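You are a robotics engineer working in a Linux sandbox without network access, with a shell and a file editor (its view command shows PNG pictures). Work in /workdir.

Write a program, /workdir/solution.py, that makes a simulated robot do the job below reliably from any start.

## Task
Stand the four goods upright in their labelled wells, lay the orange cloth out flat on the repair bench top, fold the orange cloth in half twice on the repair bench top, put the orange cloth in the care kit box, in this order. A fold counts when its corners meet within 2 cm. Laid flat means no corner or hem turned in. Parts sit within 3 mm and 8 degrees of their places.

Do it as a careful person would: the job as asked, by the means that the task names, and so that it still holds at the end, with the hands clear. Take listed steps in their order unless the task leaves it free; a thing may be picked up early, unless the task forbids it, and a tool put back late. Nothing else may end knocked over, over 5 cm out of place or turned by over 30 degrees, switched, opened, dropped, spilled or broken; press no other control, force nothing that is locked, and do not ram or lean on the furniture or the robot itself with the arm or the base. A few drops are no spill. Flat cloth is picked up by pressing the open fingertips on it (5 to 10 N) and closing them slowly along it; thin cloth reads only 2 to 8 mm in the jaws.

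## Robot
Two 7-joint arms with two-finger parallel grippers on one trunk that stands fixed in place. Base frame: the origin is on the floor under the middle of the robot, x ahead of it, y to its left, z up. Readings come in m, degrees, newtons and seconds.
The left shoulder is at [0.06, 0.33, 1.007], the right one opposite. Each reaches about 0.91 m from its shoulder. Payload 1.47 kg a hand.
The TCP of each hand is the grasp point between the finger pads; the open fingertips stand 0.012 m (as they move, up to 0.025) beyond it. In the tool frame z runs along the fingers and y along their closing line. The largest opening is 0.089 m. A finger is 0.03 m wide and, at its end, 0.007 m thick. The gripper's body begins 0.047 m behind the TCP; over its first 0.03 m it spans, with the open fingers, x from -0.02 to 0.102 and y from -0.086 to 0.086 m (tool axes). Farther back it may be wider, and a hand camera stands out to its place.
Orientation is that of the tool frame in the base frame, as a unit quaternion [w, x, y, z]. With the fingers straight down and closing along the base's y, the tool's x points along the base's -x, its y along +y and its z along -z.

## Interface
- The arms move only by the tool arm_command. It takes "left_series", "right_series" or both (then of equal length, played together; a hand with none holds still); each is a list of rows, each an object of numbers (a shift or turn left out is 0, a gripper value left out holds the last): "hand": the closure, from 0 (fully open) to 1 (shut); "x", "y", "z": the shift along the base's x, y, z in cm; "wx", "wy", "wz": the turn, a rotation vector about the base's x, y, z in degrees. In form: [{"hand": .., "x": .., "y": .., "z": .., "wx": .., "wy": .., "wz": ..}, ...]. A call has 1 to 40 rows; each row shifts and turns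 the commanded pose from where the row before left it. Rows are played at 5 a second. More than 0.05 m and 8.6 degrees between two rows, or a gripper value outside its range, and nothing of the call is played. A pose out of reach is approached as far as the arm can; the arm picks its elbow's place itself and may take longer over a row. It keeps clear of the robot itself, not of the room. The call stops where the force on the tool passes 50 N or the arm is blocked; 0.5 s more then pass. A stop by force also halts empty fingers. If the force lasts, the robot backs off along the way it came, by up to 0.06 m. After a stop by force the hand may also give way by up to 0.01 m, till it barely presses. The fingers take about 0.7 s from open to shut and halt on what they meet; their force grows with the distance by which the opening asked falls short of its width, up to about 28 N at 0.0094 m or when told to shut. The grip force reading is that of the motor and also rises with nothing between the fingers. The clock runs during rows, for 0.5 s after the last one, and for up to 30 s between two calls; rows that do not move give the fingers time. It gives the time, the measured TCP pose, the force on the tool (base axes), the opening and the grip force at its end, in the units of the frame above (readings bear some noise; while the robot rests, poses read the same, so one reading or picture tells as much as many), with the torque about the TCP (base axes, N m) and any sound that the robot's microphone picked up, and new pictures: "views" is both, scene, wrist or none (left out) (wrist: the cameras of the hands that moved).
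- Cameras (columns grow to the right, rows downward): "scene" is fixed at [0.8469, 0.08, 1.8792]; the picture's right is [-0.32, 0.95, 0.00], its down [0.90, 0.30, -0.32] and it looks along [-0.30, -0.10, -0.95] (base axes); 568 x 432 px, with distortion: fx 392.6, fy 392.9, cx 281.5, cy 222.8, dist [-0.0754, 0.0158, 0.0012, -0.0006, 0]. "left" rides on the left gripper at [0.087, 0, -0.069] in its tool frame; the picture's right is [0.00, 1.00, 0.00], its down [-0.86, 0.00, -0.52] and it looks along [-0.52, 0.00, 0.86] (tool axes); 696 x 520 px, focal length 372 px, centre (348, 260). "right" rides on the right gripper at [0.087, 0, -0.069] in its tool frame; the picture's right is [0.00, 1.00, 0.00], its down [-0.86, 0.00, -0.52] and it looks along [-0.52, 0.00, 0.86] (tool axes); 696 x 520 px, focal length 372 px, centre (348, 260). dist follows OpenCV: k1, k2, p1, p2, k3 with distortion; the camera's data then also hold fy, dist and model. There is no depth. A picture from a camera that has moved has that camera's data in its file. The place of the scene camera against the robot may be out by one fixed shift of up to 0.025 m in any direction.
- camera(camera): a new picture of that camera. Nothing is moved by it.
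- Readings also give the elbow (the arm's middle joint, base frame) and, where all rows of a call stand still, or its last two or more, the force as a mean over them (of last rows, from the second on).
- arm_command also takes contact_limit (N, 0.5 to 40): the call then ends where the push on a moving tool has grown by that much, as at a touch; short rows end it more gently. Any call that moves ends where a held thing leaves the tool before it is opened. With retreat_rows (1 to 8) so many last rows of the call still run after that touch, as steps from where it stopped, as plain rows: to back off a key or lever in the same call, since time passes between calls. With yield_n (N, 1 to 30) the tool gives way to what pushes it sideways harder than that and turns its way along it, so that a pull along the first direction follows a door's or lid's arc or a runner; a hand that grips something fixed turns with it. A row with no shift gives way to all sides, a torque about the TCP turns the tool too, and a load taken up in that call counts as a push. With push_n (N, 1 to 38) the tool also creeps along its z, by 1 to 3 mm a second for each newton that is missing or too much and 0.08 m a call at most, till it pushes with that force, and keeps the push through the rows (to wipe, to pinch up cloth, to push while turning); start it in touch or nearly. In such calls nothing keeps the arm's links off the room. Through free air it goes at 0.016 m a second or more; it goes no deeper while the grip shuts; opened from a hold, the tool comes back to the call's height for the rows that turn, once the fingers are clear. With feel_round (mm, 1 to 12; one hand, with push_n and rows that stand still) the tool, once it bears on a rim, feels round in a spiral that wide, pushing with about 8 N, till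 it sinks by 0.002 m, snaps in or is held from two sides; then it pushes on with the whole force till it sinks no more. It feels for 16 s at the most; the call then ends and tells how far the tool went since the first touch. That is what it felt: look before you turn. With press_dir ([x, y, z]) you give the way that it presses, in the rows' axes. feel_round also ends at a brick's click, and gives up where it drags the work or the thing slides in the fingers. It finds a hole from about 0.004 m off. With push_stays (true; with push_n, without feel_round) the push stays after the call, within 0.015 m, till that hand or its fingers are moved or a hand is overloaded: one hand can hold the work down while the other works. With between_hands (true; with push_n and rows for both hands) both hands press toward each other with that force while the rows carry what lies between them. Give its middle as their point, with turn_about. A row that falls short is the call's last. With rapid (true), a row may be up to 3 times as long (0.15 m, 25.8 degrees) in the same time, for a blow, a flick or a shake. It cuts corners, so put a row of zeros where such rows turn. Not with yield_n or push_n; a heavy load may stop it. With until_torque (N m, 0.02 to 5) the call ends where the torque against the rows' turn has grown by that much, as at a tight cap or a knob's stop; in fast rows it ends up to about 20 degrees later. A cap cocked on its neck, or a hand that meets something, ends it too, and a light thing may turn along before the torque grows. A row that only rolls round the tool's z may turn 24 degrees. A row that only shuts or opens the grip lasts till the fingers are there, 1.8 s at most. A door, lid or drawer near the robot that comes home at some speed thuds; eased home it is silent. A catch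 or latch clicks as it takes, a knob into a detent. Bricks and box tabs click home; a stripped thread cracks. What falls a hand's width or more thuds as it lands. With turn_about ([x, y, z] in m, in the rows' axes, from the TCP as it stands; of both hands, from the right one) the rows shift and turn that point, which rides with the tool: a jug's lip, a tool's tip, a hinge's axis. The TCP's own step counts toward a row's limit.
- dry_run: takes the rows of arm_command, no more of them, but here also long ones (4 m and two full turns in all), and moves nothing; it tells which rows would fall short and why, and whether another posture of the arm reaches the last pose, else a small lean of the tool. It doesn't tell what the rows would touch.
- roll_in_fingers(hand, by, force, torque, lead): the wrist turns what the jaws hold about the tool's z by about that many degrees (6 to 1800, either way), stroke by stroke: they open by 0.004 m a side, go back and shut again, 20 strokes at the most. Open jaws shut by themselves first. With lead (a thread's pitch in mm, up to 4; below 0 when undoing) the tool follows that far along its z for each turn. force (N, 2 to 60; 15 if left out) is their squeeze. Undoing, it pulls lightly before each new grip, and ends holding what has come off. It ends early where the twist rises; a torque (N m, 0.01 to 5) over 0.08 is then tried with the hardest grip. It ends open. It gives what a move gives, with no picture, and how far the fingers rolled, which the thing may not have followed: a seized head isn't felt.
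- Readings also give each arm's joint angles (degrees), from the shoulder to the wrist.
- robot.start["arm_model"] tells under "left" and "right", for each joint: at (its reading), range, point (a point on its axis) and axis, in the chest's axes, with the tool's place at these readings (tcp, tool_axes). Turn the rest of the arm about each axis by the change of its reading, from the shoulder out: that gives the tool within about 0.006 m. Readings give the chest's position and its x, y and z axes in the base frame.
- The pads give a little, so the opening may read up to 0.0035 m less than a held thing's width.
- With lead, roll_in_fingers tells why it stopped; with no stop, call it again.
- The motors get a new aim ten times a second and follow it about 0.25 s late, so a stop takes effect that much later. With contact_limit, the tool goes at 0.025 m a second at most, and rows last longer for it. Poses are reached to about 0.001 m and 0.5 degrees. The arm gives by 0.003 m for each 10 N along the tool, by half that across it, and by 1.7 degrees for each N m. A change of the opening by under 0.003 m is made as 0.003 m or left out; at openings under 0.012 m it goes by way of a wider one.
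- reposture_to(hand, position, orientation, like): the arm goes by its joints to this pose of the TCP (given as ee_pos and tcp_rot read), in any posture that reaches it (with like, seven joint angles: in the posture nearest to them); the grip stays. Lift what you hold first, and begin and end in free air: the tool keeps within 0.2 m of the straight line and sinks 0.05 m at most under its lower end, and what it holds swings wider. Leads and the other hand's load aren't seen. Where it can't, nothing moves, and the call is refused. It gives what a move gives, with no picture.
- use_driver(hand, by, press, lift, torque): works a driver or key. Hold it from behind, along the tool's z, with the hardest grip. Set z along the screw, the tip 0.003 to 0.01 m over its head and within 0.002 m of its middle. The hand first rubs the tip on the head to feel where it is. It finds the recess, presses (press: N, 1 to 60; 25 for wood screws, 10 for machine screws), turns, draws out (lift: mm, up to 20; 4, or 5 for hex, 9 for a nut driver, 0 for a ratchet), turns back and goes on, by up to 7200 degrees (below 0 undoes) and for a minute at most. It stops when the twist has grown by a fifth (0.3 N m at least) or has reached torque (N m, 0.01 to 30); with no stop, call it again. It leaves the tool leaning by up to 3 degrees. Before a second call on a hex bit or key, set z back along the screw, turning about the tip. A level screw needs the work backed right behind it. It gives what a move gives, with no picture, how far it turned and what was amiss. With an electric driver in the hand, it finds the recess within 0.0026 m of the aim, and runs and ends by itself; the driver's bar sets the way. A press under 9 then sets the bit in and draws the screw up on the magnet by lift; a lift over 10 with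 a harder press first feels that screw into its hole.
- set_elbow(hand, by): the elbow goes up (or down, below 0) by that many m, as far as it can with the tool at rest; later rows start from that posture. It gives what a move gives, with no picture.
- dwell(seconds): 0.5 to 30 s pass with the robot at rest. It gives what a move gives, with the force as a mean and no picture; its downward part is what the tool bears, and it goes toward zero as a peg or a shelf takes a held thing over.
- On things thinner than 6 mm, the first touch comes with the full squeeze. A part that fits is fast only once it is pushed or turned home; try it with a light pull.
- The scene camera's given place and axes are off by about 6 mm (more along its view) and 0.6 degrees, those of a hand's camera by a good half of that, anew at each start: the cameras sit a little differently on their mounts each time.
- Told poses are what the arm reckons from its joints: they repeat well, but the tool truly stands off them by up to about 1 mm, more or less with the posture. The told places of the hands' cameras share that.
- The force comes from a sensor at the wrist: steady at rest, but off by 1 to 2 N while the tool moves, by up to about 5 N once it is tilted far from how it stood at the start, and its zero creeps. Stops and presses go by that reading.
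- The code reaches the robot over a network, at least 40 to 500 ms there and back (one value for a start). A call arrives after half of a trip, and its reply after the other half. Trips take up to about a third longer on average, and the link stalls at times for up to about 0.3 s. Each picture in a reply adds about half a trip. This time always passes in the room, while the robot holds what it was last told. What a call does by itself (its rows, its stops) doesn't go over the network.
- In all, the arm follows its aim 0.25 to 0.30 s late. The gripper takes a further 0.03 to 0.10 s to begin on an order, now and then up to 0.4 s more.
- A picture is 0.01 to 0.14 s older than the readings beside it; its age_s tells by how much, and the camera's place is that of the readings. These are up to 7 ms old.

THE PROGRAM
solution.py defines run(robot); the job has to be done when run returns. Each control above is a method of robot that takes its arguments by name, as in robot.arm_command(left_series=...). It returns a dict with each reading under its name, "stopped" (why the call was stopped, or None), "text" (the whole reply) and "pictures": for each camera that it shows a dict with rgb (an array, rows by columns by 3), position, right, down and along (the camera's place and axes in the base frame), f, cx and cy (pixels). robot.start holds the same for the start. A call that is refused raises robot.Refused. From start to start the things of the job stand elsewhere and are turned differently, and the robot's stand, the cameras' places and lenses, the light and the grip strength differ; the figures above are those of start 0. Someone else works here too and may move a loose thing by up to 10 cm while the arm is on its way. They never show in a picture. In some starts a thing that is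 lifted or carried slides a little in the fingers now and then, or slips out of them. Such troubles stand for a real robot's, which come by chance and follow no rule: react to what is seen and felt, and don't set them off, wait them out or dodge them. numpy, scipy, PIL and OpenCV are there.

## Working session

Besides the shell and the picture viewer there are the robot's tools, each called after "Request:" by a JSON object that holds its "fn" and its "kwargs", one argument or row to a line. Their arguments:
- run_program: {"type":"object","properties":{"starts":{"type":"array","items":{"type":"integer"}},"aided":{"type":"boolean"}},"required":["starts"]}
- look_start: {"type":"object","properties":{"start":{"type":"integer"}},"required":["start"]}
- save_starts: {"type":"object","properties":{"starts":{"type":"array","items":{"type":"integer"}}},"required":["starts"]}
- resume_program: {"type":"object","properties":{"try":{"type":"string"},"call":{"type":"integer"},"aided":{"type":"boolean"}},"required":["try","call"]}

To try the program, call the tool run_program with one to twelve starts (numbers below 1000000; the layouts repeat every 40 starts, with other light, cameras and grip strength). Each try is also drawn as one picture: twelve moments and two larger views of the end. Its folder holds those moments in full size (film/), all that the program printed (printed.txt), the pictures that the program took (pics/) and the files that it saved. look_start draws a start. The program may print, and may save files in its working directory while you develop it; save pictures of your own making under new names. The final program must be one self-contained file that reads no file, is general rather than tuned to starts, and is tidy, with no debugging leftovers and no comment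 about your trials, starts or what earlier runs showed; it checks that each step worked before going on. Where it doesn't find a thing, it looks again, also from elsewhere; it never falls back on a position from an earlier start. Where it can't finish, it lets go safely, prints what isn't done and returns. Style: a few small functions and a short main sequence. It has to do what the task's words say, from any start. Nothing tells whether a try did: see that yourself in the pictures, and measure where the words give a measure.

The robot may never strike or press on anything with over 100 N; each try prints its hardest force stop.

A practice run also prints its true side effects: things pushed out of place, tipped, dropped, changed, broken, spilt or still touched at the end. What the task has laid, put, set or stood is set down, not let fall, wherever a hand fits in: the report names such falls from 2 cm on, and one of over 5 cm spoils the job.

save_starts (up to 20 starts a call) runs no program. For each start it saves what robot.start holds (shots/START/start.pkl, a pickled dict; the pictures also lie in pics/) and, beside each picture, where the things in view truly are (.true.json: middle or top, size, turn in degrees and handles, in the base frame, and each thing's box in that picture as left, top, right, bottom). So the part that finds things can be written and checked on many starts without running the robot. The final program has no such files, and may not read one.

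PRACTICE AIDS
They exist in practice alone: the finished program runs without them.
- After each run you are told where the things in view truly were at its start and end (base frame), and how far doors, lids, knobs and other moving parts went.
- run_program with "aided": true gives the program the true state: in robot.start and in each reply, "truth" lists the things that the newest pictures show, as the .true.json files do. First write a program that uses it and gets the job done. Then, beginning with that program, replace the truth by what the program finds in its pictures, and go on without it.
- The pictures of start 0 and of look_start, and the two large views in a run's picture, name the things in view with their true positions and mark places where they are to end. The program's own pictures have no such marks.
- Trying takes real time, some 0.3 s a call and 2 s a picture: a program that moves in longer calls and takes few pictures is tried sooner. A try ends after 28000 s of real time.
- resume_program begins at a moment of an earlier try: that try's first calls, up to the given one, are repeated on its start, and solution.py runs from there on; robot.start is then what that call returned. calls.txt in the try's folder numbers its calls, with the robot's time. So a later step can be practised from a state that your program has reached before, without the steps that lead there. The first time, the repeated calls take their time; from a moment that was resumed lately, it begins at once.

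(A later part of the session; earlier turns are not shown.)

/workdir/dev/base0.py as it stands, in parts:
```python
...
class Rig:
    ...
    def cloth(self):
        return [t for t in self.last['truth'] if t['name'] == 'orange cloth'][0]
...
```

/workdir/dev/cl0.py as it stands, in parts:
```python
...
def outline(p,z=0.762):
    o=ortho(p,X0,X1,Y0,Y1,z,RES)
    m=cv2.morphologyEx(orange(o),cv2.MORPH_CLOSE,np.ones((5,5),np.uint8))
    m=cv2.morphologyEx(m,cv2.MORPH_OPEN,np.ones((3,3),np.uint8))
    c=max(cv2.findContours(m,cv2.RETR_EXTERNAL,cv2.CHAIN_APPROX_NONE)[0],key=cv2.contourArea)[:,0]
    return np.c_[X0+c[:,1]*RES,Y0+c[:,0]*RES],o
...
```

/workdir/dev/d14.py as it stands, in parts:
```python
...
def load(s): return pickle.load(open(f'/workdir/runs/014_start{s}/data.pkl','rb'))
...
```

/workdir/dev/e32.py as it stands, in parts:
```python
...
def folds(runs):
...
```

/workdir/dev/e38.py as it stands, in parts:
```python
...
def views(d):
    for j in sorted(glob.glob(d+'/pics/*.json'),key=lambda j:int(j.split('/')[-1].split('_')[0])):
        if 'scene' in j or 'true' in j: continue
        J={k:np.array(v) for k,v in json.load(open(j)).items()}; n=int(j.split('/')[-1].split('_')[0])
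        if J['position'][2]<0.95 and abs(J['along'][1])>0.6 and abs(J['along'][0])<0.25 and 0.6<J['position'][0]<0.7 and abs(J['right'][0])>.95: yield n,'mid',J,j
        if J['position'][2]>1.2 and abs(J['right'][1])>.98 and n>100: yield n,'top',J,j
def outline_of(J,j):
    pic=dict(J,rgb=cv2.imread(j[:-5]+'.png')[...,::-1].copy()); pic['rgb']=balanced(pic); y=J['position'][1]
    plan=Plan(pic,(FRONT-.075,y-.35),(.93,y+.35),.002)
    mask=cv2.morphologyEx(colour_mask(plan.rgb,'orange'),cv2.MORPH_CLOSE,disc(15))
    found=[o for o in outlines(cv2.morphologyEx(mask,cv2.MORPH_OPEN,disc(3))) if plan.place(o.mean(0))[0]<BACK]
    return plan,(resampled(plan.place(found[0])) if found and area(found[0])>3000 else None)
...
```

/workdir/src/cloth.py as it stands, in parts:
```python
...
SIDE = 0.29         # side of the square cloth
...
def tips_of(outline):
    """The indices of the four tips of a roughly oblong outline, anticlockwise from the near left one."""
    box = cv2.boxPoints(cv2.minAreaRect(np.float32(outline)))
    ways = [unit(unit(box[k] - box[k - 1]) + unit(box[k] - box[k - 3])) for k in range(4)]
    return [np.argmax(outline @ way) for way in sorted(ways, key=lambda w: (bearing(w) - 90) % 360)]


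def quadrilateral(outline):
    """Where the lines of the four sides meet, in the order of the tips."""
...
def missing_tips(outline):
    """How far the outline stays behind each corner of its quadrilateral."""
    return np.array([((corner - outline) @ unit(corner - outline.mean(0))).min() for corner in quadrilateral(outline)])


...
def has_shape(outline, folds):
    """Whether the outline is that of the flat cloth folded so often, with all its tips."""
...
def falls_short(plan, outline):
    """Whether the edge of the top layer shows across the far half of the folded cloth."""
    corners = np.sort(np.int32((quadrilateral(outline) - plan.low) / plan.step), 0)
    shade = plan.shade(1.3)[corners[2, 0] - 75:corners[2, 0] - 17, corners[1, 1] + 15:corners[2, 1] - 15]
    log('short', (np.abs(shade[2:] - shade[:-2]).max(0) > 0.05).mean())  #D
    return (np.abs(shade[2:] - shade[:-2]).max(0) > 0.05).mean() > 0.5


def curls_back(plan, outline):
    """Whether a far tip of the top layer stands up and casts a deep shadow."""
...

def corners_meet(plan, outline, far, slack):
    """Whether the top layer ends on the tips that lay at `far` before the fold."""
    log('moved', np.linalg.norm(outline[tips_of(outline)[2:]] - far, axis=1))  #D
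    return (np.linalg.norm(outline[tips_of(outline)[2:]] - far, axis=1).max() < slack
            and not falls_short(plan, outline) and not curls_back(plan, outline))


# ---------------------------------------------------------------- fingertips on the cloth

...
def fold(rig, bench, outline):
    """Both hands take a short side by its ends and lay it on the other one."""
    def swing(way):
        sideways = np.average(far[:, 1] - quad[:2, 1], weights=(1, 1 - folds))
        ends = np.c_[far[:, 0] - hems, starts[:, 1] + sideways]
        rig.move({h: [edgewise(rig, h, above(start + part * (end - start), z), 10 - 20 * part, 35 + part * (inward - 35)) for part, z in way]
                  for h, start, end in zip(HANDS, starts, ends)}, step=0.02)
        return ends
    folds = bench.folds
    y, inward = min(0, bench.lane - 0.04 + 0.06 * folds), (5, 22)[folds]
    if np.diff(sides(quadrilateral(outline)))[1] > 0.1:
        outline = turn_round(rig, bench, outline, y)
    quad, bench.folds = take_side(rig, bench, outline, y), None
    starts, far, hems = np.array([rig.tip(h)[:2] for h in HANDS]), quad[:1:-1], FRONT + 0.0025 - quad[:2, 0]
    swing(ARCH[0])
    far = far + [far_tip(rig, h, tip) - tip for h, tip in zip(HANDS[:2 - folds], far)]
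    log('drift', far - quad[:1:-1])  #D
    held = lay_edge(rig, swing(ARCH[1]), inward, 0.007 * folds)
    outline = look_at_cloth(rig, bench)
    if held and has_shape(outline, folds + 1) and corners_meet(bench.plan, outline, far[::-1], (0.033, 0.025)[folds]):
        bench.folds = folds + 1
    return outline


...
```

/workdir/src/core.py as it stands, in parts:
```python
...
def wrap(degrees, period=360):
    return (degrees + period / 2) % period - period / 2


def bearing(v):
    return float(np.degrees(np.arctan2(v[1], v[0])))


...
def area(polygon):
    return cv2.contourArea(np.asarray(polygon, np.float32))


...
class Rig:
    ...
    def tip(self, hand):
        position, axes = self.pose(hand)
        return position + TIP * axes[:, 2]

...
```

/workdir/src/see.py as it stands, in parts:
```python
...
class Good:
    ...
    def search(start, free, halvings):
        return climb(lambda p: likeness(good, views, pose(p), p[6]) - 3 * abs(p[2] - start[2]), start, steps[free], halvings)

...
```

```bash
cd /workdir && cat src/main.py && cat dev/e38.py && cat b.sh && wc -l solution.py
```

```text
# ---------------------------------------------------------------- the job

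def let_go_safely(rig):
    """Lowers whatever the hands hold till it rests on something, opens them and takes them clear."""
    holding = [h for h in HANDS if rig.holds(h)]
    with suppress(Trouble, rig.robot.Refused):
        if np.linalg.norm(apart := rig.tip('left') - rig.tip('right')) < 0.2:
            rig.move({h: [(rig.pose(h)[0] + 0.03 * SIGN[h] * unit(apart * (1, 1, 0)), rig.pose(h)[1])] for h in HANDS}, slack=np.inf)
        if holding:
            rig.move({h: [rig.reaching(h, above(rig.tip(h), 0.02), *yaw_and_lean(rig.pose(h)[1]))] for h in holding}, contact_limit=3)
    for hand in HANDS:
        with suppress(Trouble, rig.robot.Refused):
            if rig.closure[hand] == 1 or rig.tip(hand)[2] < BENCH_Z + 0.12:
                release(rig, hand, 0.014 if rig.opening(hand) > 0.006 else 0.05)
    with suppress(Trouble, rig.robot.Refused):
        rig.park(*HANDS)


def persist(step, tries, rig, *arguments):
    """Runs a step, and again with the hands freed if it goes wrong; tells whether it worked."""
    for _ in range(tries):
        try:
            step(rig, *arguments)
            return True
        except Exception as trouble:
            log('TROUBLE', step.__name__, trouble)  #D
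            if isinstance(trouble, KeyError): raise  #D
            if not isinstance(trouble, Trouble): import traceback; log(traceback.format_exc()[-900:])  #D
            reason = trouble
            let_go_safely(rig)
    print(f"Not done: {step.__name__.replace('_', ' ')} ({reason})")
    return False


def run(robot):
    robot = Counted(robot)  #D
    rig, bench = Rig(robot), Bench()
    for hand in HANDS:
        rig.untwist(hand)
    stood = persist(check_cameras, 2, rig, bench) and persist(stand_goods, 6, rig, bench)
    packed = stood and persist(move_stand_aside, 3, rig, bench) and persist(fold_and_pack_cloth, 4, rig, bench)
    if bench.stand_home is not None:
        persist(put_stand_back, 3, rig, bench)
    stood = stood and persist(check_goods, 2, rig, bench)
    let_go_safely(rig)
    print('The goods stand in their wells.' if stood else 'Not done: not all goods stand in their wells.')
    print('The cloth lies folded in the box.' if packed else 'Not done: the cloth is not folded and in the box.')
# top-down cloth views of an unaided run, rebuilt from pics/
import sys,json,glob
for f in 'core see goods cloth'.split(): exec(open(f'/workdir/src/{f}.py').read())
def log(*a): pass
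def views(d):
    for j in sorted(glob.glob(d+'/pics/*.json'),key=lambda j:int(j.split('/')[-1].split('_')[0])):
        if 'scene' in j or 'true' in j: continue
        J={k:np.array(v) for k,v in json.load(open(j)).items()}; n=int(j.split('/')[-1].split('_')[0])
        if J['position'][2]<0.95 and abs(J['along'][1])>0.6 and abs(J['along'][0])<0.25 and 0.6<J['position'][0]<0.7 and abs(J['right'][0])>.95: yield n,'mid',J,j
        if J['position'][2]>1.2 and abs(J['right'][1])>.98 and n>100: yield n,'top',J,j
def outline_of(J,j):
    pic=dict(J,rgb=cv2.imread(j[:-5]+'.png')[...,::-1].copy()); pic['rgb']=balanced(pic); y=J['position'][1]
    plan=Plan(pic,(FRONT-.075,y-.35),(.93,y+.35),.002)
    mask=cv2.morphologyEx(colour_mask(plan.rgb,'orange'),cv2.MORPH_CLOSE,disc(15))
    found=[o for o in outlines(cv2.morphologyEx(mask,cv2.MORPH_OPEN,disc(3))) if plan.place(o.mean(0))[0]<BACK]
    return plan,(resampled(plan.place(found[0])) if found and area(found[0])>3000 else None)
if __name__=='__main__':
    ims=[];mid=False; S=int(sys.argv[2])
    for n,k,J,j in views(sys.argv[1]):
        if k=='mid': mid=True; continue
        if abs(J['position'][1]+.03)>.17: continue
        plan,o=outline_of(J,j)
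        if o is None: continue
        im=cv2.resize(plan.rgb[30:440,145:555],(S,S),interpolation=cv2.INTER_AREA)
        t='%d %.2f'%(n,area(o)/SIDE**2)+(' FOLD' if mid else ''); mid=False
        cv2.putText(im,t,(2,11),0,.4,(0,255,0))
        if area(o)>.85*SIDE**2: cv2.putText(im,' '.join('%d'%round(10*b) for b in bluntness(o))+' S'*bool(has_shape(o,0)),(2,S-4),0,.4,(0,255,0))
        ims.append(im)
    C=1600//S; ims+=[np.zeros_like(ims[0])]*(-len(ims)%C)
    cv2.imwrite('/workdir/v/'+(sys.argv[3:] or ['m'])[0]+'.png',np.vstack([np.hstack(ims[i:i+C]) for i in range(0,len(ims),C)])[...,::-1])
#!/bin/sh
cd /workdir && python3 build.py src/core.py src/see.py src/goods.py src/cloth.py src/main.py "$@"
1454 solution.py
```

```bash
cd /workdir && sed -n 280,362p src/cloth.py
```

```text
        elif not (pose := fingertip_pose(rig, hand, far, 0.003, rig.azimuth(hand, start) - twist + np.clip(twist, -130, 130))):
            raise Trouble('the cloth is out of reach')
        poses[hand] = pose[0] + np.r_[track[0] - far, 0], pose[1]
        steps = np.diff(np.c_[100 * track, np.outer(twist * parts, -pose[1][:, 2] if span else UP)], axis=0)
        series[hand] = [{}] * 3 + [dict(zip(('x', 'y', 'wx', 'wy', 'wz'), map(float, step))) for step in steps] + [{}]
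    rig.park(*(h for h in HANDS if h not in poses))
    touch_down(rig, poses, 0.03 if span else 0.065)
    rig.command(series, push_n=5)
    rise(rig, poses)


def turn_round(rig, bench, outline, y, span=0, side='left'):
    """Turns that side of the cloth toward the robot."""
    quad = quadrilateral(outline)
    if span: log('MOVE', 'quarter')  #D
    slide(rig, quad.mean(0), np.array([FRONT + 0.03 + sides(quad)[0] / 2, y]), wrap(90 * SIGN[side] - bearing(quad[3] - quad[0])), span)
    return look_at_cloth(rig, bench)


# ---------------------------------------------------------------- holding the cloth by an edge

def draw_to_edge(rig, side, overhang, y):
    """Slides the cloth till the side with these ends (left, right) juts over the bench's edge."""
    ahead, width = bearing(side[0] - side[1]) - 90, np.linalg.norm(side[0] - side[1])
    slide(rig, np.mean(side, 0) + 0.075 * heading(ahead), np.array([FRONT - overhang + 0.075, y]), -wrap(ahead),
          np.clip(width - 0.11, 0.14, 0.18) * (width > 0.19))


def edgewise(rig, hand, tip, forward, inward):
    """The pose with the pads parallel to the bench's edge, the fingers leaning forward and toward the other hand."""
    axes = turn([0, -forward, 0]) @ attitude(90 * SIGN[hand], (0, -inward * SIGN[hand]))
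    return rig.reaching(hand, tip, *yaw_and_lean(axes))


def grip_overhang(rig, places, thickest=0.02):
    """Each hand brings its lower finger up under the jutting cloth at its y, shuts the upper one and lifts; tells whether all hold it.

    The strong inward lean on the way there and back takes the wrist round its straight position."""
    def poses(opening, *way):
        paths = {h: [edgewise(rig, h, above((FRONT + x, y), z), *leans) for x, z, *leans in way] for h, y in places.items()}
        return {h: [(p + SIGN[h] * opening / 2 * a[:, 1] + (TIP - fingertip(opening)) * a[:, 2], a) for p, a in path]
                for h, path in paths.items()}
    rig.park(*HANDS)
    rig.move(poses(0.08, (0, 0.11, 5, 42), (-0.047, 0.05, 35, 38), (-0.047, -0.03, 35, 24)), opening=0.08)
    rig.move(poses(0.08, (-0.0105, -0.03, 35, 24), (-0.006, 0.007, 35, 24)), step=0.015)
    log('scooped', *[rig.force(h) for h in places])  #D
    work_jaws(rig, dict.fromkeys(places, heading(0)), np.r_[np.linspace(0.08, 0.012, 5), 0])
    log_cloth(rig, 'flat', places); log('q', [rig.force(h)[2] for h in places], [rig.last[h + '_joint angles'] for h in places])  #D
    if not all(0.001 < rig.opening(h) < thickest for h in places):
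        log('TROUBLE missed')  #D
        rig.grip(places, 0.03)
        rig.move(poses(0.03, (-0.045, 0.03, 35, 38), (0, 0.11, 5, 42)), step=0.02)
        return False
    rig.move(poses(0, (0, 0.03, 32, 35), (0.015, 0.045, 10, 35)), step=0.02)
    return True


def lay_edge(rig, ends, inward, lighter=0.0):
    """Lets go of the upright edge and wipes it down forward with the near fingers; tells whether both hands still held it."""
    log_cloth(rig, 'landed', HANDS); log('q', [rig.last[h + '_joint angles'] for h in HANDS])  #D
    held = all(map(rig.holds, HANDS))
    rig.grip(HANDS, 0.02)
    wipe = (0.01, 0.017), (0.04 - lighter, 0.017 + lighter), (0.05 - lighter, 0.1)
    rig.move({h: [edgewise(rig, h, above(end + (x, 0), z), -10, inward) for x, z in wipe] for h, end in zip(HANDS, ends)}, step=0.012)
    return held


# ---------------------------------------------------------------- laying the cloth flat

DRAPE = ((-0.05, 0.31), (-0.05, 0.21), (0.05, 0.07), (0.26, 0.035), (0.285, 0.018))    # (x from the bench's edge, height)


def is_free(bench, point):
    return FRONT + 0.005 < point[0] < BACK - 0.02 and -0.2 < point[1] - bench.lane and point[1] < bench.box[1] - BOX[1] - 0.03


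class Pair:
    """Two sharp points of the outline, scored by how much they look like the ends of one hem."""

    def __init__(self, outline, left, right):
        self.corners, self.points = (left, right), np.array([left.point, right.point])
        self.gap, self.skew = np.linalg.norm(left.point - right.point), wrap(bearing(left.point - right.point) - 90)
        depth, across = ((outline - right.point) @ turn(UP * self.skew)[:2, :2]).T
```

```bash
cd /workdir && cat > dev/e39.py <<'EOF'
# gate values after each fold in unaided runs
import sys
sys.argv_=sys.argv
src=open('/workdir/dev/e38.py').read().split("if __name__")[0]
exec(src)
LOG=[]
def log(*a): LOG.append(a)
np.set_printoptions(precision=3,suppress=True,linewidth=200)
for d in sys.argv[1:]:
    prev=None;mid=False
    for n,k,J,j in views(d):
        if k=='mid': mid=True; continue
        if mid:
            mid=False
            p0,o0=outline_of(*prev); p1,o1=outline_of(J,j)
            f=1 if area(o1)>.4*SIDE**2 else 2
            LOG.clear()
            q=quadrilateral(o0); q[2:,0]=o0[tips_of(o0)[2:],0]
            s=has_shape(o1,f); fs=falls_short(p1,o1); cb=curls_back(p1,o1)
            mv=o1[tips_of(o1)[2:]]-q[2:]
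            q1=quadrilateral(o1)
            print(d[-8:],n,'f',f,'shape',s,LOG[0][3],LOG[0][4],LOG[0][5],'short %.2f'%LOG[1][1],'dark',np.round(LOG[2][1],2),'mv',np.round(1000*mv).ravel(),'rot %.0f'%wrap(bearing(q1[3]-q1[2])-90))
        prev=(J,j)
EOF
python3 dev/e39.py runs/045_start*
```

```text
start133 277 f 1 shape True [2. 7.] [-0.  1.  1.] [2. 0. 2. 0.] short 0.00 dark [0.03 0.06] mv [ 4. -1. -1. -1.] rot 1
start133 312 f 2 shape True [3. 5.] [ 4. -2.  4.] [2. 3. 1. 4.] short 0.00 dark [0.04 0.08] mv [ 7.  3. -1.  1.] rot 3
start134 544 f 1 shape True [ 2. 12.] [-2.  3.  5.] [2. 0. 4. 1.] short 0.00 dark [0.09 0.04] mv [ 1. -5.  1. -1.] rot -0
start134 576 f 2 shape True [6. 8.] [4. 2. 4.] [2. 4. 5. 5.] short 0.00 dark [0.11 0.06] mv [24. 18. -7.  4.] rot 11
start135 348 f 1 shape True [ 1. 12.] [ 3. 10.  5.] [-1.  0.  5.  3.] short 0.00 dark [0.21 0.59] mv [-0.  2. -3.  1.] rot 1
start135 410 f 1 shape True [ 1. 12.] [-1.  5.  4.] [-1.  1.  3.  6.] short 0.00 dark [0.21 0.3 ] mv [ 7. -0. -5.  2.] rot 2
start135 444 f 2 shape False [ 6. 14.] [ -0. -10.   2.] [ 1.  2.  2. 12.] short 0.00 dark [0.16 0.08] mv [20. -1.  6. -2.] rot 0
start135 552 f 1 shape True [ 3. 12.] [ 5. -2.  0.] [ 0. -1.  2.  2.] short 0.00 dark [0.08 0.1 ] mv [ 5.  1. -0. -3.] rot 1
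start135 584 f 2 shape True [ 6. 10.] [-16. -11.  22.] [6. 5. 5. 6.] short 0.00 dark [0.11 0.04] mv [24.  1. -5.  2.] rot 13
start135 753 f 1 shape True [4. 8.] [2. 7. 2.] [-1. -2.  5.  2.] short 0.05 dark [0.2  0.09] mv [-1.  3.  9. -0.] rot -2
start135 784 f 2 shape True [ 2. 10.] [-3. -7.  2.] [2. 4. 2. 9.] short 0.00 dark [0.18 0.08] mv [18.  5. -4. -3.] rot 7
start136 265 f 1 shape True [-0.  5.] [ 4. -5.  2.] [3. 2. 2. 1.] short 0.00 dark [0.02 0.04] mv [ 8. -0. -2. -3.] rot 1
start136 300 f 2 shape True [1. 4.] [ 4. -1.  5.] [2. 4. 2. 4.] short 0.00 dark [0.04 0.06] mv [11.  6. -2.  4.] rot 4
start137 404 f 1 shape True [0. 8.] [1. 3. 1.] [ 1. -1.  8.  2.] short 0.00 dark [0.14 0.11] mv [-3. -4.  4. -3.] rot -0
start137 437 f 2 shape True [5. 7.] [-3.  5.  1.] [3. 3. 6. 3.] short 0.00 dark [0.13 0.05] mv [22. 14. -5.  9.] rot 11
start137 741 f 1 shape True [-0.  7.] [2. 1. 4.] [2. 0. 3. 1.] short 0.00 dark [0.11 0.1 ] mv [-0. -3. 27. -0.] rot -5
start137 773 f 2 shape True [4. 7.] [7. 3. 5.] [1. 4. 2. 1.] short 0.00 dark [0.05 0.04] mv [5. 3. 1. 1.] rot 2
start138 312 f 1 shape True [5. 9.] [ 4. -4.  8.] [1. 3. 1. 5.] short 0.00 dark [0.02 0.06] mv [ 2. -1.  1. -5.] rot 0
start138 345 f 2 shape True [6. 7.] [-2. -1.  2.] [2. 3. 3. 6.] short 0.00 dark [0.02 0.04] mv [ 7.  1. -4.  4.] rot 2
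start139 297 f 1 shape True [3. 8.] [ 3. -6.  1.] [4. 1. 1. 2.] short 0.00 dark [0.11 0.02] mv [-0. -2. -2. -1.] rot -1
start139 332 f 2 shape True [ 4. 10.] [  4. -12.   2.] [2. 2. 6. 5.] short 0.00 dark [0.08 0.14] mv [ 1. 18.  2.  9.] rot -0
start140 373 f 1 shape True [2. 9.] [ 5. -3.  1.] [1. 1. 2. 1.] short 0.00 dark [0.22 0.06] mv [ 2. -0. -2. -3.] rot 1
start140 406 f 2 shape True [4. 4.] [5. 3. 3.] [1. 5. 2. 2.] short 0.00 dark [0.07 0.04] mv [ 8.  4. -0.  2.] rot 4
start141 255 f 1 shape True [ 5. 11.] [4. 2. 1.] [2. 2. 3. 1.] short 0.00 dark [0.04 0.03] mv [-3.  0.  0. -2.] rot 0
start141 289 f 2 shape True [4. 7.] [0. 2. 6.] [0. 2. 1. 3.] short 0.00 dark [0.05 0.02] mv [2. 4. 0. 0.] rot 1
start142 384 f 1 shape False [ 5. 13.] [ 4. -3.  1.] [3. 0. 0. 3.] short 0.00 dark [0.08 0.07] mv [-4. -1. -2. -1.] rot -1
start142 417 f 2 shape True [7. 7.] [2. 2. 0.] [1. 2. 5. 2.] short 0.00 dark [0.09 0.06] mv [-3. -3. -2. -4.] rot 2
start143 269 f 1 shape True [4. 9.] [ 3. -2.  3.] [2. 2. 1. 3.] short 0.00 dark [0.05 0.04] mv [-1. -3.  1. -5.] rot -2
start143 302 f 2 shape True [2. 5.] [ 2. -2.  1.] [2. 1. 2. 4.] short 0.00 dark [0.07 0.07] mv [ 1.  3. -2.  2.] rot 1
start144 310 f 1 shape True [ 5. 10.] [ 5. -2.  4.] [ 2.  2. -0.  3.] short 0.00 dark [0.1  0.19] mv [-2. -0. -3.  1.] rot 1
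start144 343 f 2 shape True [5. 6.] [ 2. -1.  3.] [1. 2. 2. 4.] short 0.00 dark [0.07 0.04] mv [ 3. -1. 14. -4.] rot -4
```

```bash
cd /workdir && cat dev/e36.py; echo ------; cat dev/e37.py; echo -----; cat dev/e32.py; echo ----; cat dev/t8.py; ls runs | sed 's/_start.*//' | uniq -c | tail -15
```

```text
# corners by layer (relative to bottom) after fold 2, before grip, and in the box, in fold-2's frame
import sys; sys.path.insert(0,'dev')
from e32 import *
F={}
for f in folds(sys.argv[1:]): F.setdefault(f['d'],[]).append(f)
R=[]
for d,fs in F.items():
    if len(fs)<2 or fs[-1]['k']!=2: continue
    f1,f2=fs[-2:]; t=open(d+'/log.txt').read()
    if 'MOVE pack' not in t: continue
    Cs=[P(m) for m in re.findall(r'\] cloth true (.*) open',t[t.rfind('MOVE pack'):])]
    if len(Cs)<3: continue
    top1=f1['B'][:,0]<600; top2=f2['B'][:,0]<600
    layer=np.where(top2,3-top1,top1); o=np.argsort(layer)
    a=(f2['C'][o]-f2['C'][o[0]])[1:,:2]; e=(Cs[-1][o]-Cs[-1][o[0]])[1:,:2]
    R.append(np.r_[a.ravel(),e.ravel(),(e-a).ravel()]); print('%4s'%d.split('start')[1],' ||'.join(' |'.join('%4d%4d'%tuple(p) for p in x) for x in (a,e,e-a)),'z',f2['C'][o,2],Cs[-1][o,2]-4)
print(np.round(np.mean(R,0),1)); print(np.round(np.std(R,0),1))
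np.save('/tmp/R.npy',R)
------
import sys,pickle; sys.path.insert(0,'dev')
from e32 import folds
import re
exec(open('src/core.py').read()); exec(open('src/see.py').read()); exec(open('src/cloth.py').read())
def log(*a): pass
X=[];N='len qlen bn bf mn mf nearx edge_len edge_mid fardx area truelen ovh_est hem'.split()
for f in folds(sys.argv[1:]):
    if f['k']!=1: continue
    d=f['d']; t=open(d+'/log.txt').read(); c0=max(int(c) for c in re.findall(r'\[c(\d+) \S+ \S+\] MOVE fold',t) if int(c)<f['cb'])
    try: D=pickle.load(open(f'{d}/o_{c0:03d}.pkl','rb'))
    except Exception: continue
    o=D['outline']; A=1000*np.array(D['truth']['own_corners']); o2=pickle.load(open(f"{d}/o_{f['cb']:03d}.pkl",'rb'))['outline']
    T=1000*o[tips_of(o)]; q=1000*quadrilateral(o); b=bluntness(o); m=1000*missing_tips(o); T2=1000*o2[tips_of(o2)]; q2=1000*quadrilateral(o2)
    B=f['B']; far=B[:,0]>600
    for i,sel in enumerate([B[:,1]>B[:,1].mean(),B[:,1]<B[:,1].mean()]):
        if (far&sel).sum()!=1: continue
        bb=lambda K:f[K][far&sel][0]; tt=lambda K:f[K][~far&sel][0]
        y=tt('C')[0]-bb('C')[0]+f['Q'][3-i,0]+bb('F')[0]-bb('B')[0]-f['T'][i,0]
        X.append([np.linalg.norm(T[i]-T[3-i]),np.linalg.norm(q[i]-q[3-i]),b[i],b[3-i],m[i],m[3-i],T2[i,0],T2[3-i,0]-T2[i,0],q2[3-i,0]-q2[i,0],q2[3-i,0]-T2[3-i,0],area(o)/SIDE**2,np.linalg.norm((A[far&sel]-A[~far&sel])[0,:2]),475-f['Q'][i,0],tt('L')[2]-18,y])
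X=np.array(X); y=X[:,-1]; print(len(y),y.mean(),y.std())
for k,n in enumerate(N):
    c=np.polyfit(X[:,k],y,1); print('%9s r=%.2f slope %.2f mean %.1f sd %.1f resid %.1f'%(n,np.corrcoef(X[:,k],y)[0,1],c[0],X[:,k].mean(),X[:,k].std(),(y-np.polyval(c,X[:,k])).std()))
from itertools import combinations
res=[]
for ks in list(combinations([0,1,2,3,4,5,6,7,8,9,10,12],2))+list(combinations([0,1,2,3,4,5,6,7,8,9,10,12],3)):
    M=np.c_[X[:,ks]-X[:,ks].mean(0),np.ones(len(y))]; c=np.linalg.lstsq(M,y,rcond=None)[0]; res.append(((y-M@c).std(),[N[k] for k in ks],c.round(2).tolist()))
for n in (2,3):
    for r in sorted(r for r in res if len(r[1])==n)[:3]: print(r)
for nm,v in (('ovh_est',X[:,12]),('len',X[:,0]),('both',X[:,12]+X[:,0])):
    print(nm,'vs hem',np.corrcoef(v,X[:,13])[0,1].round(2),'vs y',np.corrcoef(v,y)[0,1].round(2))
print('left/right len',X[::2,0].mean(),X[1::2,0].mean(),'y',y[::2].mean(),y[1::2].mean(),'range',np.percentile(X[:,0],[0,5,95,100]))
Z=[]
for f in folds(sys.argv[1:]):
    if f['k']!=2: continue
    d=f['d']; t=open(d+'/log.txt').read(); c0=max(int(c) for c in re.findall(r'\[c(\d+) \S+ \S+\] MOVE fold',t) if int(c)<f['cb'])
    c1=min(int(c) for c in re.findall(r'\[c(\d+) \S+ \S+\] cloth true',t) if int(c)>c0)
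    o=pickle.load(open(f'{d}/o_{c1:03d}.pkl','rb'))['outline']; T=1000*o[tips_of(o)]; far=f['B'][:,0]>600
    if far.sum()!=2: continue
    b=lambda K:f[K][far].mean(0); tt=lambda K:f[K][~far].mean(0)
    Z.append([np.linalg.norm(T[0]-T[3]),np.linalg.norm(T[1]-T[2]),475-f['Q'][0,0],tt('C')[0]-b('C')[0]+f['Q'][3,0]+b('F')[0]-b('B')[0]-f['T'][0,0]])
Z=np.array(Z); print('fold2',len(Z),Z.mean(0),Z.std(0),np.corrcoef(Z.T)[3].round(2)); M=np.c_[Z[:,[0,2]]-Z[:,[0,2]].mean(0),np.ones(len(Z))]; c=np.linalg.lstsq(M,Z[:,3],rcond=None)[0]; print(c,(Z[:,3]-M@c).std())
-----
# per-corner table of fold K
import glob,re,sys,numpy as np
P=lambda s:np.array([[int(v) for v in p.split(',')] for p in s.split()],float)
def folds(runs):
  for r in runs:
   for d in sorted(glob.glob(f'runs/{r}_*')):
    mv=st=None;dr=None
    for l in open(d+'/log.txt'):
        if '] MOVE' in l: mv=l.split()[-1]; st=None
        if mv!='fold': continue
        if m:=re.search(r'\] flat (.*) \| tips (.*) o (.*)',l): F=P(m[1]); TF=P(m[2]); o=m[3]
        elif m:=re.search(r'\] there (.*)',l): Q=1000*np.array(eval(m[1]))
        elif m:=re.search(r'\[c(\d+).*\] drift (.*)',l): dr=1000*np.array(eval(m[2])); cd=int(m[1])
        elif m:=re.search(r'\] landed (.*) \| tips (.*) o',l): L,T=P(m[1]),P(m[2]); st=1
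        elif m:=re.search(r'\[c(\d+).*\] cloth true (.*) open (\S+) top (\S+)',l):
            C=P(m[2])
            if not st: B=C; cb=int(m[1]); continue
            st=None; k=1 if float(m[3])>.4 else 2
            yield dict(d=d,k=k,B=B,F=F,TF=TF,L=L,T=T,C=C,Q=Q,dr=dr,cb=cb,cc=int(m[1]),cd=cd if dr is not None else 0,o=o)
if __name__=='__main__':
  rows=[]
  for f in folds(sys.argv[1:]):
    if f['k']!=1: continue
    B=f['B']; far=B[:,0]>600
    for i,sel in enumerate([B[:,1]>B[:,1].mean(),B[:,1]<B[:,1].mean()]):
        if (far&sel).sum()!=1: continue
        b=lambda A:f[A][far&sel][0]; t=lambda A:f[A][~far&sel][0]; s=1-2*i
        rows.append([int(f['d'].split('start')[1]),i,475-t('B')[0],t('B')[2],475-f['Q'][i,0],t('L')[2]-f['T'][i,2],b('F')[0]-f['T'][i,0],b('L')[0]-b('F')[0],b('C')[0]-b('L')[0],t('C')[0]-f['T'][i,0],
            s*(t('L')[1]-f['T'][i,1]),s*(t('C')[1]-f['T'][i,1]),t('C')[0]-b('C')[0],s*(t('C')[1]-b('C')[1]),t('C')[2]])
  R=np.array(rows); names='start hand ovh z est hem gap arch rel fall outL outC errx erry z'.split()
  print(' '.join('%5s'%n for n in names))
  for r in R[np.lexsort((R[:,5],R[:,1]))]: print(' '.join('%5d'%round(v) for v in r))
----
_run = run
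def run(robot):
    P.update(moves=20, tries=3, stop=False, limit=1400)
    try:
        _run(robot)
    except Exception as e:
        import traceback; log(traceback.format_exc()[-900:])
      8 031
      1 032
      1 033
      1 034
      8 035
     10 036
      9 037
      1 038
     12 039
     12 040
     12 041
     12 042
     12 043
     12 044
     12 045
```

```bash
cd /workdir && cat > dev/e40.py <<'EOF'
# gates vs true gaps in aided runs
import sys,pickle; sys.path.insert(0,'dev')
from e32 import folds
import re
exec(open('src/core.py').read()); exec(open('src/see.py').read()); exec(open('src/cloth.py').read())
LOG=[]
def log(*a): LOG.append(a)
np.set_printoptions(precision=2,suppress=True,linewidth=200)
rows={1:[],2:[]}
for f in folds(sys.argv[1:]):
    d=f['d']; t=open(d+'/log.txt').read()
    try: o=pickle.load(open(f"{d}/o_{f['cc']:03d}.pkl",'rb'))['outline']
    except Exception: continue
    LOG.clear(); s=has_shape(o,f['k']); C=f['C']
    if f['k']==2: gap=np.linalg.norm(C[:,None]-C,axis=2).max()
    else:
        left=C[:,1]>C[:,1].mean()
        if left.sum()!=2: continue
        gap=max(np.linalg.norm(np.diff(C[m],axis=0)) for m in (left,~left))
    mv=1000*o[tips_of(o)[2:]]-f['Q'][2:]
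    dk=re.search(r'\[c%d \S+ \S+\] dark (.*)'%f['cc'],t); sh=re.search(r'\[c%d \S+ \S+\] short (.*)'%f['cc'],t)
    q=quadrilateral(o)
    rows[f['k']].append((gap,np.linalg.norm(mv,axis=1).max(),'%s gap %2d %s ex %s sk %s miss %s mv %s rot %d dark %s short %s'%(d[5:].replace('_start','/'),gap,'S' if s else '-',np.int32(LOG[0][3]),np.int32(LOG[0][4]),np.int32(LOG[0][5]),np.int32(mv).ravel(),wrap(bearing(q[3]-q[2])-90),dk and dk[1],sh and sh[1]),s))
for k in (1,2):
    print('fold',k,len(rows[k]))
    for r in sorted(rows[k]):
        if r[0]>16 or r[1]>17 or not r[3]: print(r[2])
EOF
python3 dev/e40.py 039 040 041 042 043 044
```

```text
fold 1 65
044/130 gap  2 S ex [4 8] sk [ 4 -4  3] miss [2 3 1 2] mv [19  0 -5  2] rot 4 dark None short None
043/112 gap  3 S ex [3 6] sk [ 4 -2  1] miss [2 2 1 1] mv [18  3 -2  1] rot 3 dark [0.0229, 0.0343] short 0.0000
043/116 gap  8 S ex [6 9] sk [4 0 2] miss [2 3 3 4] mv [ 0 -1 22 -3] rot -4 dark None short None
041/90 gap 12 S ex [5 9] sk [ 3 -2  4] miss [2 2 1 4] mv [ 0 -2 22 -5] rot -5 dark None short 0.0000
039/28 gap 16 S ex [2 7] sk [7 5 1] miss [-1 -1  2  6] mv [17  5  5 -6] rot 2 dark None short 0.0038
042/104 gap 17 S ex [ 4 12] sk [0 0 7] miss [-1  3  2  8] mv [ 3  0 -4  0] rot 0 dark None short 0.0000
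044/130 gap 18 S ex [0 8] sk [5 1 7] miss [-1  2  2  4] mv [-5 -1  5 -5] rot -1 dark [0.3143, 0.163] short 0.0000
041/92 gap 18 S ex [4 8] sk [5 0 2] miss [1 3 1 2] mv [1 1 0 0] rot 0 dark None short 0.0000
039/36 gap 18 S ex [1 4] sk [6 0 5] miss [1 4 2 0] mv [ 3  0  0 -1] rot 0 dark None short 0.1456
044/127 gap 18 S ex [2 7] sk [3 0 3] miss [0 2 1 2] mv [-3 -1  1  0] rot 0 dark [0.0912, 0.1827] short 0.1504
044/121 gap 19 S ex [4 7] sk [1 2 3] miss [-3 -1  2  5] mv [12  0 -1 -4] rot 2 dark [0.05, 0.1795] short 0.0000
043/110 gap 19 S ex [0 8] sk [10  7  8] miss [1 4 3 3] mv [ 0  6  6 -5] rot 0 dark [0.1203, 0.1435] short 0.0000
039/27 gap 19 S ex [-1  5] sk [-1 -6  4] miss [ 1 -4  2  3] mv [ 1  0  8 -2] rot -1 dark None short 0.0115
039/24 gap 21 S ex [ 0 11] sk [ 3 -4  1] miss [ 1 -1  6  2] mv [-1  4  7  0] rot -2 dark None short 0.0000
044/132 gap 21 S ex [1 6] sk [1 0 1] miss [-1 -1  6  0] mv [-2  0  0 -2] rot 0 dark [0.0684, 0.1292] short 0.0000
040/84 gap 22 S ex [0 8] sk [ 4 -6  2] miss [1 2 2 2] mv [ 0  0  8 -2] rot -1 dark None short 0.0000
039/39 gap 24 S ex [0 9] sk [0 5 1] miss [6 1 4 0] mv [ 0  1 -1  0] rot 0 dark None short 0.0446
042/100 gap 31 - ex [11 13] sk [-6 21  1] miss [-1  3 17  0] mv [-1  7 18  1] rot -3 dark None short 0.0000
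fold 2 59
039/38 gap  9 S ex [2 6] sk [-1  1  0] miss [2 3 3 3] mv [19  2  0  2] rot 9 dark None short 0.0000
039/32 gap 11 S ex [6 6] sk [5 5 3] miss [2 4 2 2] mv [21  9  2  6] rot 9 dark None short 0.0000
039/36 gap 13 S ex [4 7] sk [-1  2  1] miss [2 3 3 4] mv [32  6  7  1] rot 11 dark None short 0.0000
039/39 gap 13 S ex [6 7] sk [2 3 4] miss [3 4 2 2] mv [38 12  2  6] rot 14 dark None short 0.0000
039/26 gap 13 S ex [4 5] sk [ 0 -7  6] miss [0 0 2 6] mv [ 8  4 16 -4] rot -5 dark None short 0.0000
039/27 gap 14 S ex [4 9] sk [-2 13  5] miss [2 5 3 5] mv [41  9 12  3] rot 15 dark None short 0.0000
042/105 gap 16 - ex [ 6 11] sk [-11  12   6] miss [ 2  2 18  3] mv [13 18  8  2] rot 4 dark None short None
042/106 gap 16 S ex [4 6] sk [ 2 -3  6] miss [0 2 1 7] mv [11  3 10 -5] rot 0 dark None short 0.0000
041/89 gap 16 S ex [7 8] sk [-7  1  3] miss [1 2 7 7] mv [11  0  0  6] rot 6 dark None short 0.0000
044/127 gap 16 S ex [1 7] sk [-3  6 12] miss [-2  4  2  5] mv [ 0 -1  5 -1] rot -1 dark [0.0882, 0.1058] short 0.0000
040/74 gap 17 S ex [ 6 13] sk [-19  -4   5] miss [6 1 4 8] mv [29 -3  1  5] rot 9 dark None short 0.0000
040/81 gap 17 S ex [7 9] sk [-9 12  3] miss [ 2  1 10  1] mv [32 10  9  4] rot 10 dark None short 0.0000
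044/125 gap 17 S ex [3 7] sk [1 1 1] miss [2 2 4 4] mv [6 5 0 0] rot 2 dark [0.1969, 0.3276] short 0.0000
041/90 gap 18 S ex [6 7] sk [-2  0  6] miss [1 2 2 8] mv [ 1 -5 11 -8] rot -3 dark None short 0.0000
043/116 gap 19 - ex [ 7 15] sk [-18   6   7] miss [ 1  1 19  6] mv [-10  -9   6  -1] rot 3 dark None short None
044/124 gap 19 S ex [ 3 12] sk [-7  1  9] miss [ 3  2 10  1] mv [  0 -10  -3   4] rot 6 dark [0.2986, 0.3838] short 0.0000
043/110 gap 19 S ex [0 3] sk [7 7 5] miss [3 5 2 2] mv [ 9  6 -4  0] rot 6 dark [0.4195, 0.1852] short 0.0784
039/24 gap 20 S ex [5 9] sk [-2 -3  4] miss [ 3  4  0 11] mv [34  7 -4  5] rot 13 dark None short 0.0000
039/28 gap 20 S ex [ 3 11] sk [-11   3   6] miss [4 0 6 7] mv [20  6 -7  6] rot 12 dark None short 0.0000
044/126 gap 23 S ex [ 3 12] sk [3 4 5] miss [1 6 3 5] mv [ 7  0  1 -3] rot 3 dark [0.3305, 0.093] short 0.0000
042/102 gap 24 - ex [ 9 11] sk [-15  -9   8] miss [ 1  2 13  9] mv [13  7 10  1] rot 0 dark None short 0.0087
040/84 gap 24 S ex [4 4] sk [0 4 4] miss [3 2 2 2] mv [12 -8 37 -6] rot -7 dark None short 0.0105
044/132 gap 24 S ex [ 3 12] sk [0 3 2] miss [2 4 9 9] mv [17  8 -1 -5] rot 10 dark None short None
041/92 gap 24 S ex [7 7] sk [-3 -3  4] miss [1 1 2 5] mv [11  0 25 -4] rot -3 dark None short 0.0000
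043/118 gap 25 - ex [11 13] sk [-10   2   4] miss [ 2  2 20  7] mv [ 0 -2 16  2] rot 5 dark None short None
044/121 gap 27 S ex [ 3 11] sk [3 1 4] miss [1 4 1 3] mv [-1  1 -1  0] rot 1 dark [0.0781, 0.2283] short 0.0000
044/130 gap 32 S ex [4 8] sk [-8 -6  6] miss [ 0  1  1 12] mv [ 2 -6 -7  4] rot 0 dark [0.2156, 0.2956] short 0.0000
042/100 gap 41 - ex [ 3 21] sk [-12   7   1] miss [0 3 7 5] mv [-4  4 -2  3] rot 1 dark None short None
```

```bash
cd /workdir && sed 's/if r\[0\]>16 or r\[1\]>17 or not r\[3\]: print(r\[2\])/if k==2: print(r[2][:95])/' dev/e40.py > /tmp/e41.py && python3 /tmp/e41.py 036 037 039 040 041 042 043 044 | python3 -c "
import sys,re
R=[]
for l in sys.stdin:
    m=re.search(r'(\S+) gap +(\d+) (.) ex \[(.*?)\] sk \[(.*?)\] miss \[(.*?)\] mv \[(.*?)\]',l)
    if m: R.append((int(m[6].split()[3]),int(m[2]),m[3],int(m[7].split()[2])))
import collections
D=collections.defaultdict(list)
for a,g,s,mv in R:
    if s=='S': D[a].append(g)
for a in sorted(D): print(a,D[a])
print(sorted((mv,g) for a,g,s,mv in R if mv>8))
"; grep -n PATIENCE src/*.py
```

```text
1 [6, 11, 13, 17, 19]
2 [6, 7, 7, 11, 11, 11, 13, 19, 24]
3 [5, 6, 8, 8, 9, 9, 11, 12, 15, 27]
4 [8, 8, 8, 11, 11, 13, 17]
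5 [8, 10, 14, 14, 14, 14, 16, 23, 24]
6 [9, 10, 11, 13, 14]
7 [10, 16, 16, 20]
8 [17, 18]
9 [24]
11 [20]
12 [32]
[(9, 9), (9, 17), (10, 9), (10, 16), (10, 24), (11, 18), (12, 14), (13, 14), (14, 11), (16, 13), (16, 25), (25, 24), (37, 24)]
src/core.py:25:PATIENCE = 1800     # seconds after which a step that keeps failing is given up
src/core.py:180:        if self.last['time_s'] - self.robot.start['time_s'] > PATIENCE:
```

```bash
cd /workdir && python3 - <<'EOF'
s=open('src/cloth.py').read()
old=s[s.index('def corners_meet('):s.index('# ---------------------------------------------------------------- fingertips on the cloth')]
new='''def corners_meet(plan, outline, far, folds):
    """Whether the top layer ends on the tips that lay at `far` before the fold; after the second, all corners are at the far left tip."""
    shifts = np.linalg.norm(outline[tips_of(outline)[2:]] - far, axis=1)
    log('moved', shifts)  #D
    in_place = shifts.max() < 0.033 if folds == 1 else shifts[1] < 0.022 and missing_tips(outline)[3] < 0.009
    return in_place and not falls_short(plan, outline) and not curls_back(plan, outline)


'''
s=s.replace(old,new).replace("corners_meet(bench.plan, outline, far[::-1], (0.033, 0.025)[folds])","corners_meet(bench.plan, outline, far[::-1], folds + 1)")
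open('src/cloth.py','w').write(s)
c=open('src/core.py').read().replace('PATIENCE = 1800 ','PATIENCE = 2400 ')
open('src/core.py','w').write(c)
EOF
./b.sh dev/t8.py && python3 /tmp/smoke.py 2>&1 | tail -8; ./b.sh --final && python3 /tmp/smoke2.py 2>&1 | tail -5; diff dev/final_v12.py solution.py; cp solution.py dev/final_v13.py; cp src/cloth.py dev/cloth_v13.py
cat > /tmp/g.py <<'EOF'
import sys
exec(open('/workdir/dev/e38.py').read().split("if __name__")[0])
exec(open('/workdir/solution.py').read())
for d in sys.argv[1:]:
    prev=None;mid=False
    for n,k,J,j in views(d):
        if k=='mid': mid=True; continue
        if mid:
            mid=False
            p0,o0=outline_of(*prev); p1,o1=outline_of(J,j)
            f=1 if area(o1)>.4*SIDE**2 else 2
            q=quadrilateral(o0); q[2:,0]=o0[tips_of(o0)[2:],0]
            print(d[-3:],n,f,bool(has_shape(o1,f) and corners_meet(p1,o1,q[2:],f)),'%.1f'%(1000*missing_tips(o1)[3]),end=' | ')
        prev=(J,j)
    print()
EOF
python3 /tmp/g.py runs/045_start*
```

```text
ends [ 0.7115  0.0916  0.7115 -0.1596]
ends [ 0.7115  0.0206  0.7115 -0.0886]
['[c0 t0 r0] drift [[-0.005, 0.006], [-0.005, 0.006]]\n', '[c0 t0 r0] drift [[-0.005, 0.006], [-0.005, 0.006]]\n']
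    [(array([0.526, 0.01 , 0.82 ]), 81, np.float64(0.72)), (array([ 0.528, -0.17 ,  0.82 ]), -79, np.float64(0.64))]
[[ 0.452  0.079]
 [ 0.451 -0.214]
 [ 0.74  -0.219]
 [ 0.744  0.073]]
25c25
< PATIENCE = 1800     # seconds after which a step that keeps failing is given up
---
> PATIENCE = 2400     # seconds after which a step that keeps failing is given up
992,995c992,996
< def corners_meet(plan, outline, far, slack):
<     """Whether the top layer ends on the tips that lay at `far` before the fold."""
<     return (np.linalg.norm(outline[tips_of(outline)[2:]] - far, axis=1).max() < slack
<             and not falls_short(plan, outline) and not curls_back(plan, outline))
---
> def corners_meet(plan, outline, far, folds):
>     """Whether the top layer ends on the tips that lay at `far` before the fold; after the second, all corners are at the far left tip."""
>     shifts = np.linalg.norm(outline[tips_of(outline)[2:]] - far, axis=1)
>     in_place = shifts.max() < 0.033 if folds == 1 else shifts[1] < 0.022 and missing_tips(outline)[3] < 0.009
>     return in_place and not falls_short(plan, outline) and not curls_back(plan, outline)
1371c1372
<     if held and has_shape(outline, folds + 1) and corners_meet(bench.plan, outline, far[::-1], (0.033, 0.025)[folds]):
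---
>     if held and has_shape(outline, folds + 1) and corners_meet(bench.plan, outline, far[::-1], folds + 1):
133 277 1 True 0.0 | 133 312 2 True 3.6 | 
134 544 1 True 1.3 | 134 576 2 True 5.3 | 
135 348 1 False 2.7 | 135 410 1 True 5.7 | 135 444 2 False 12.4 | 135 552 1 True 1.8 | 135 584 2 True 6.1 | 135 753 1 True 1.5 | 135 784 2 True 8.8 | 
136 265 1 True 1.1 | 136 300 2 True 3.6 | 
137 404 1 True 2.0 | 137 437 2 True 3.2 | 137 741 1 True 0.5 | 137 773 2 True 0.7 | 
138 312 1 True 4.5 | 138 345 2 True 6.1 | 
139 297 1 True 2.5 | 139 332 2 True 5.5 | 
140 373 1 True 1.0 | 140 406 2 True 1.9 | 
141 255 1 True 0.6 | 141 289 2 True 2.6 | 
142 384 1 False 3.1 | 142 417 2 True 2.0 | 
143 269 1 True 3.0 | 143 302 2 True 4.1 | 
144 310 1 True 2.7 | 144 343 2 True 4.2 | 
```

```bash
cd /workdir && cmp solution.py dev/final_v13.py && echo same && grep -c "log(\|#D" solution.py
```

```text
same
0
```

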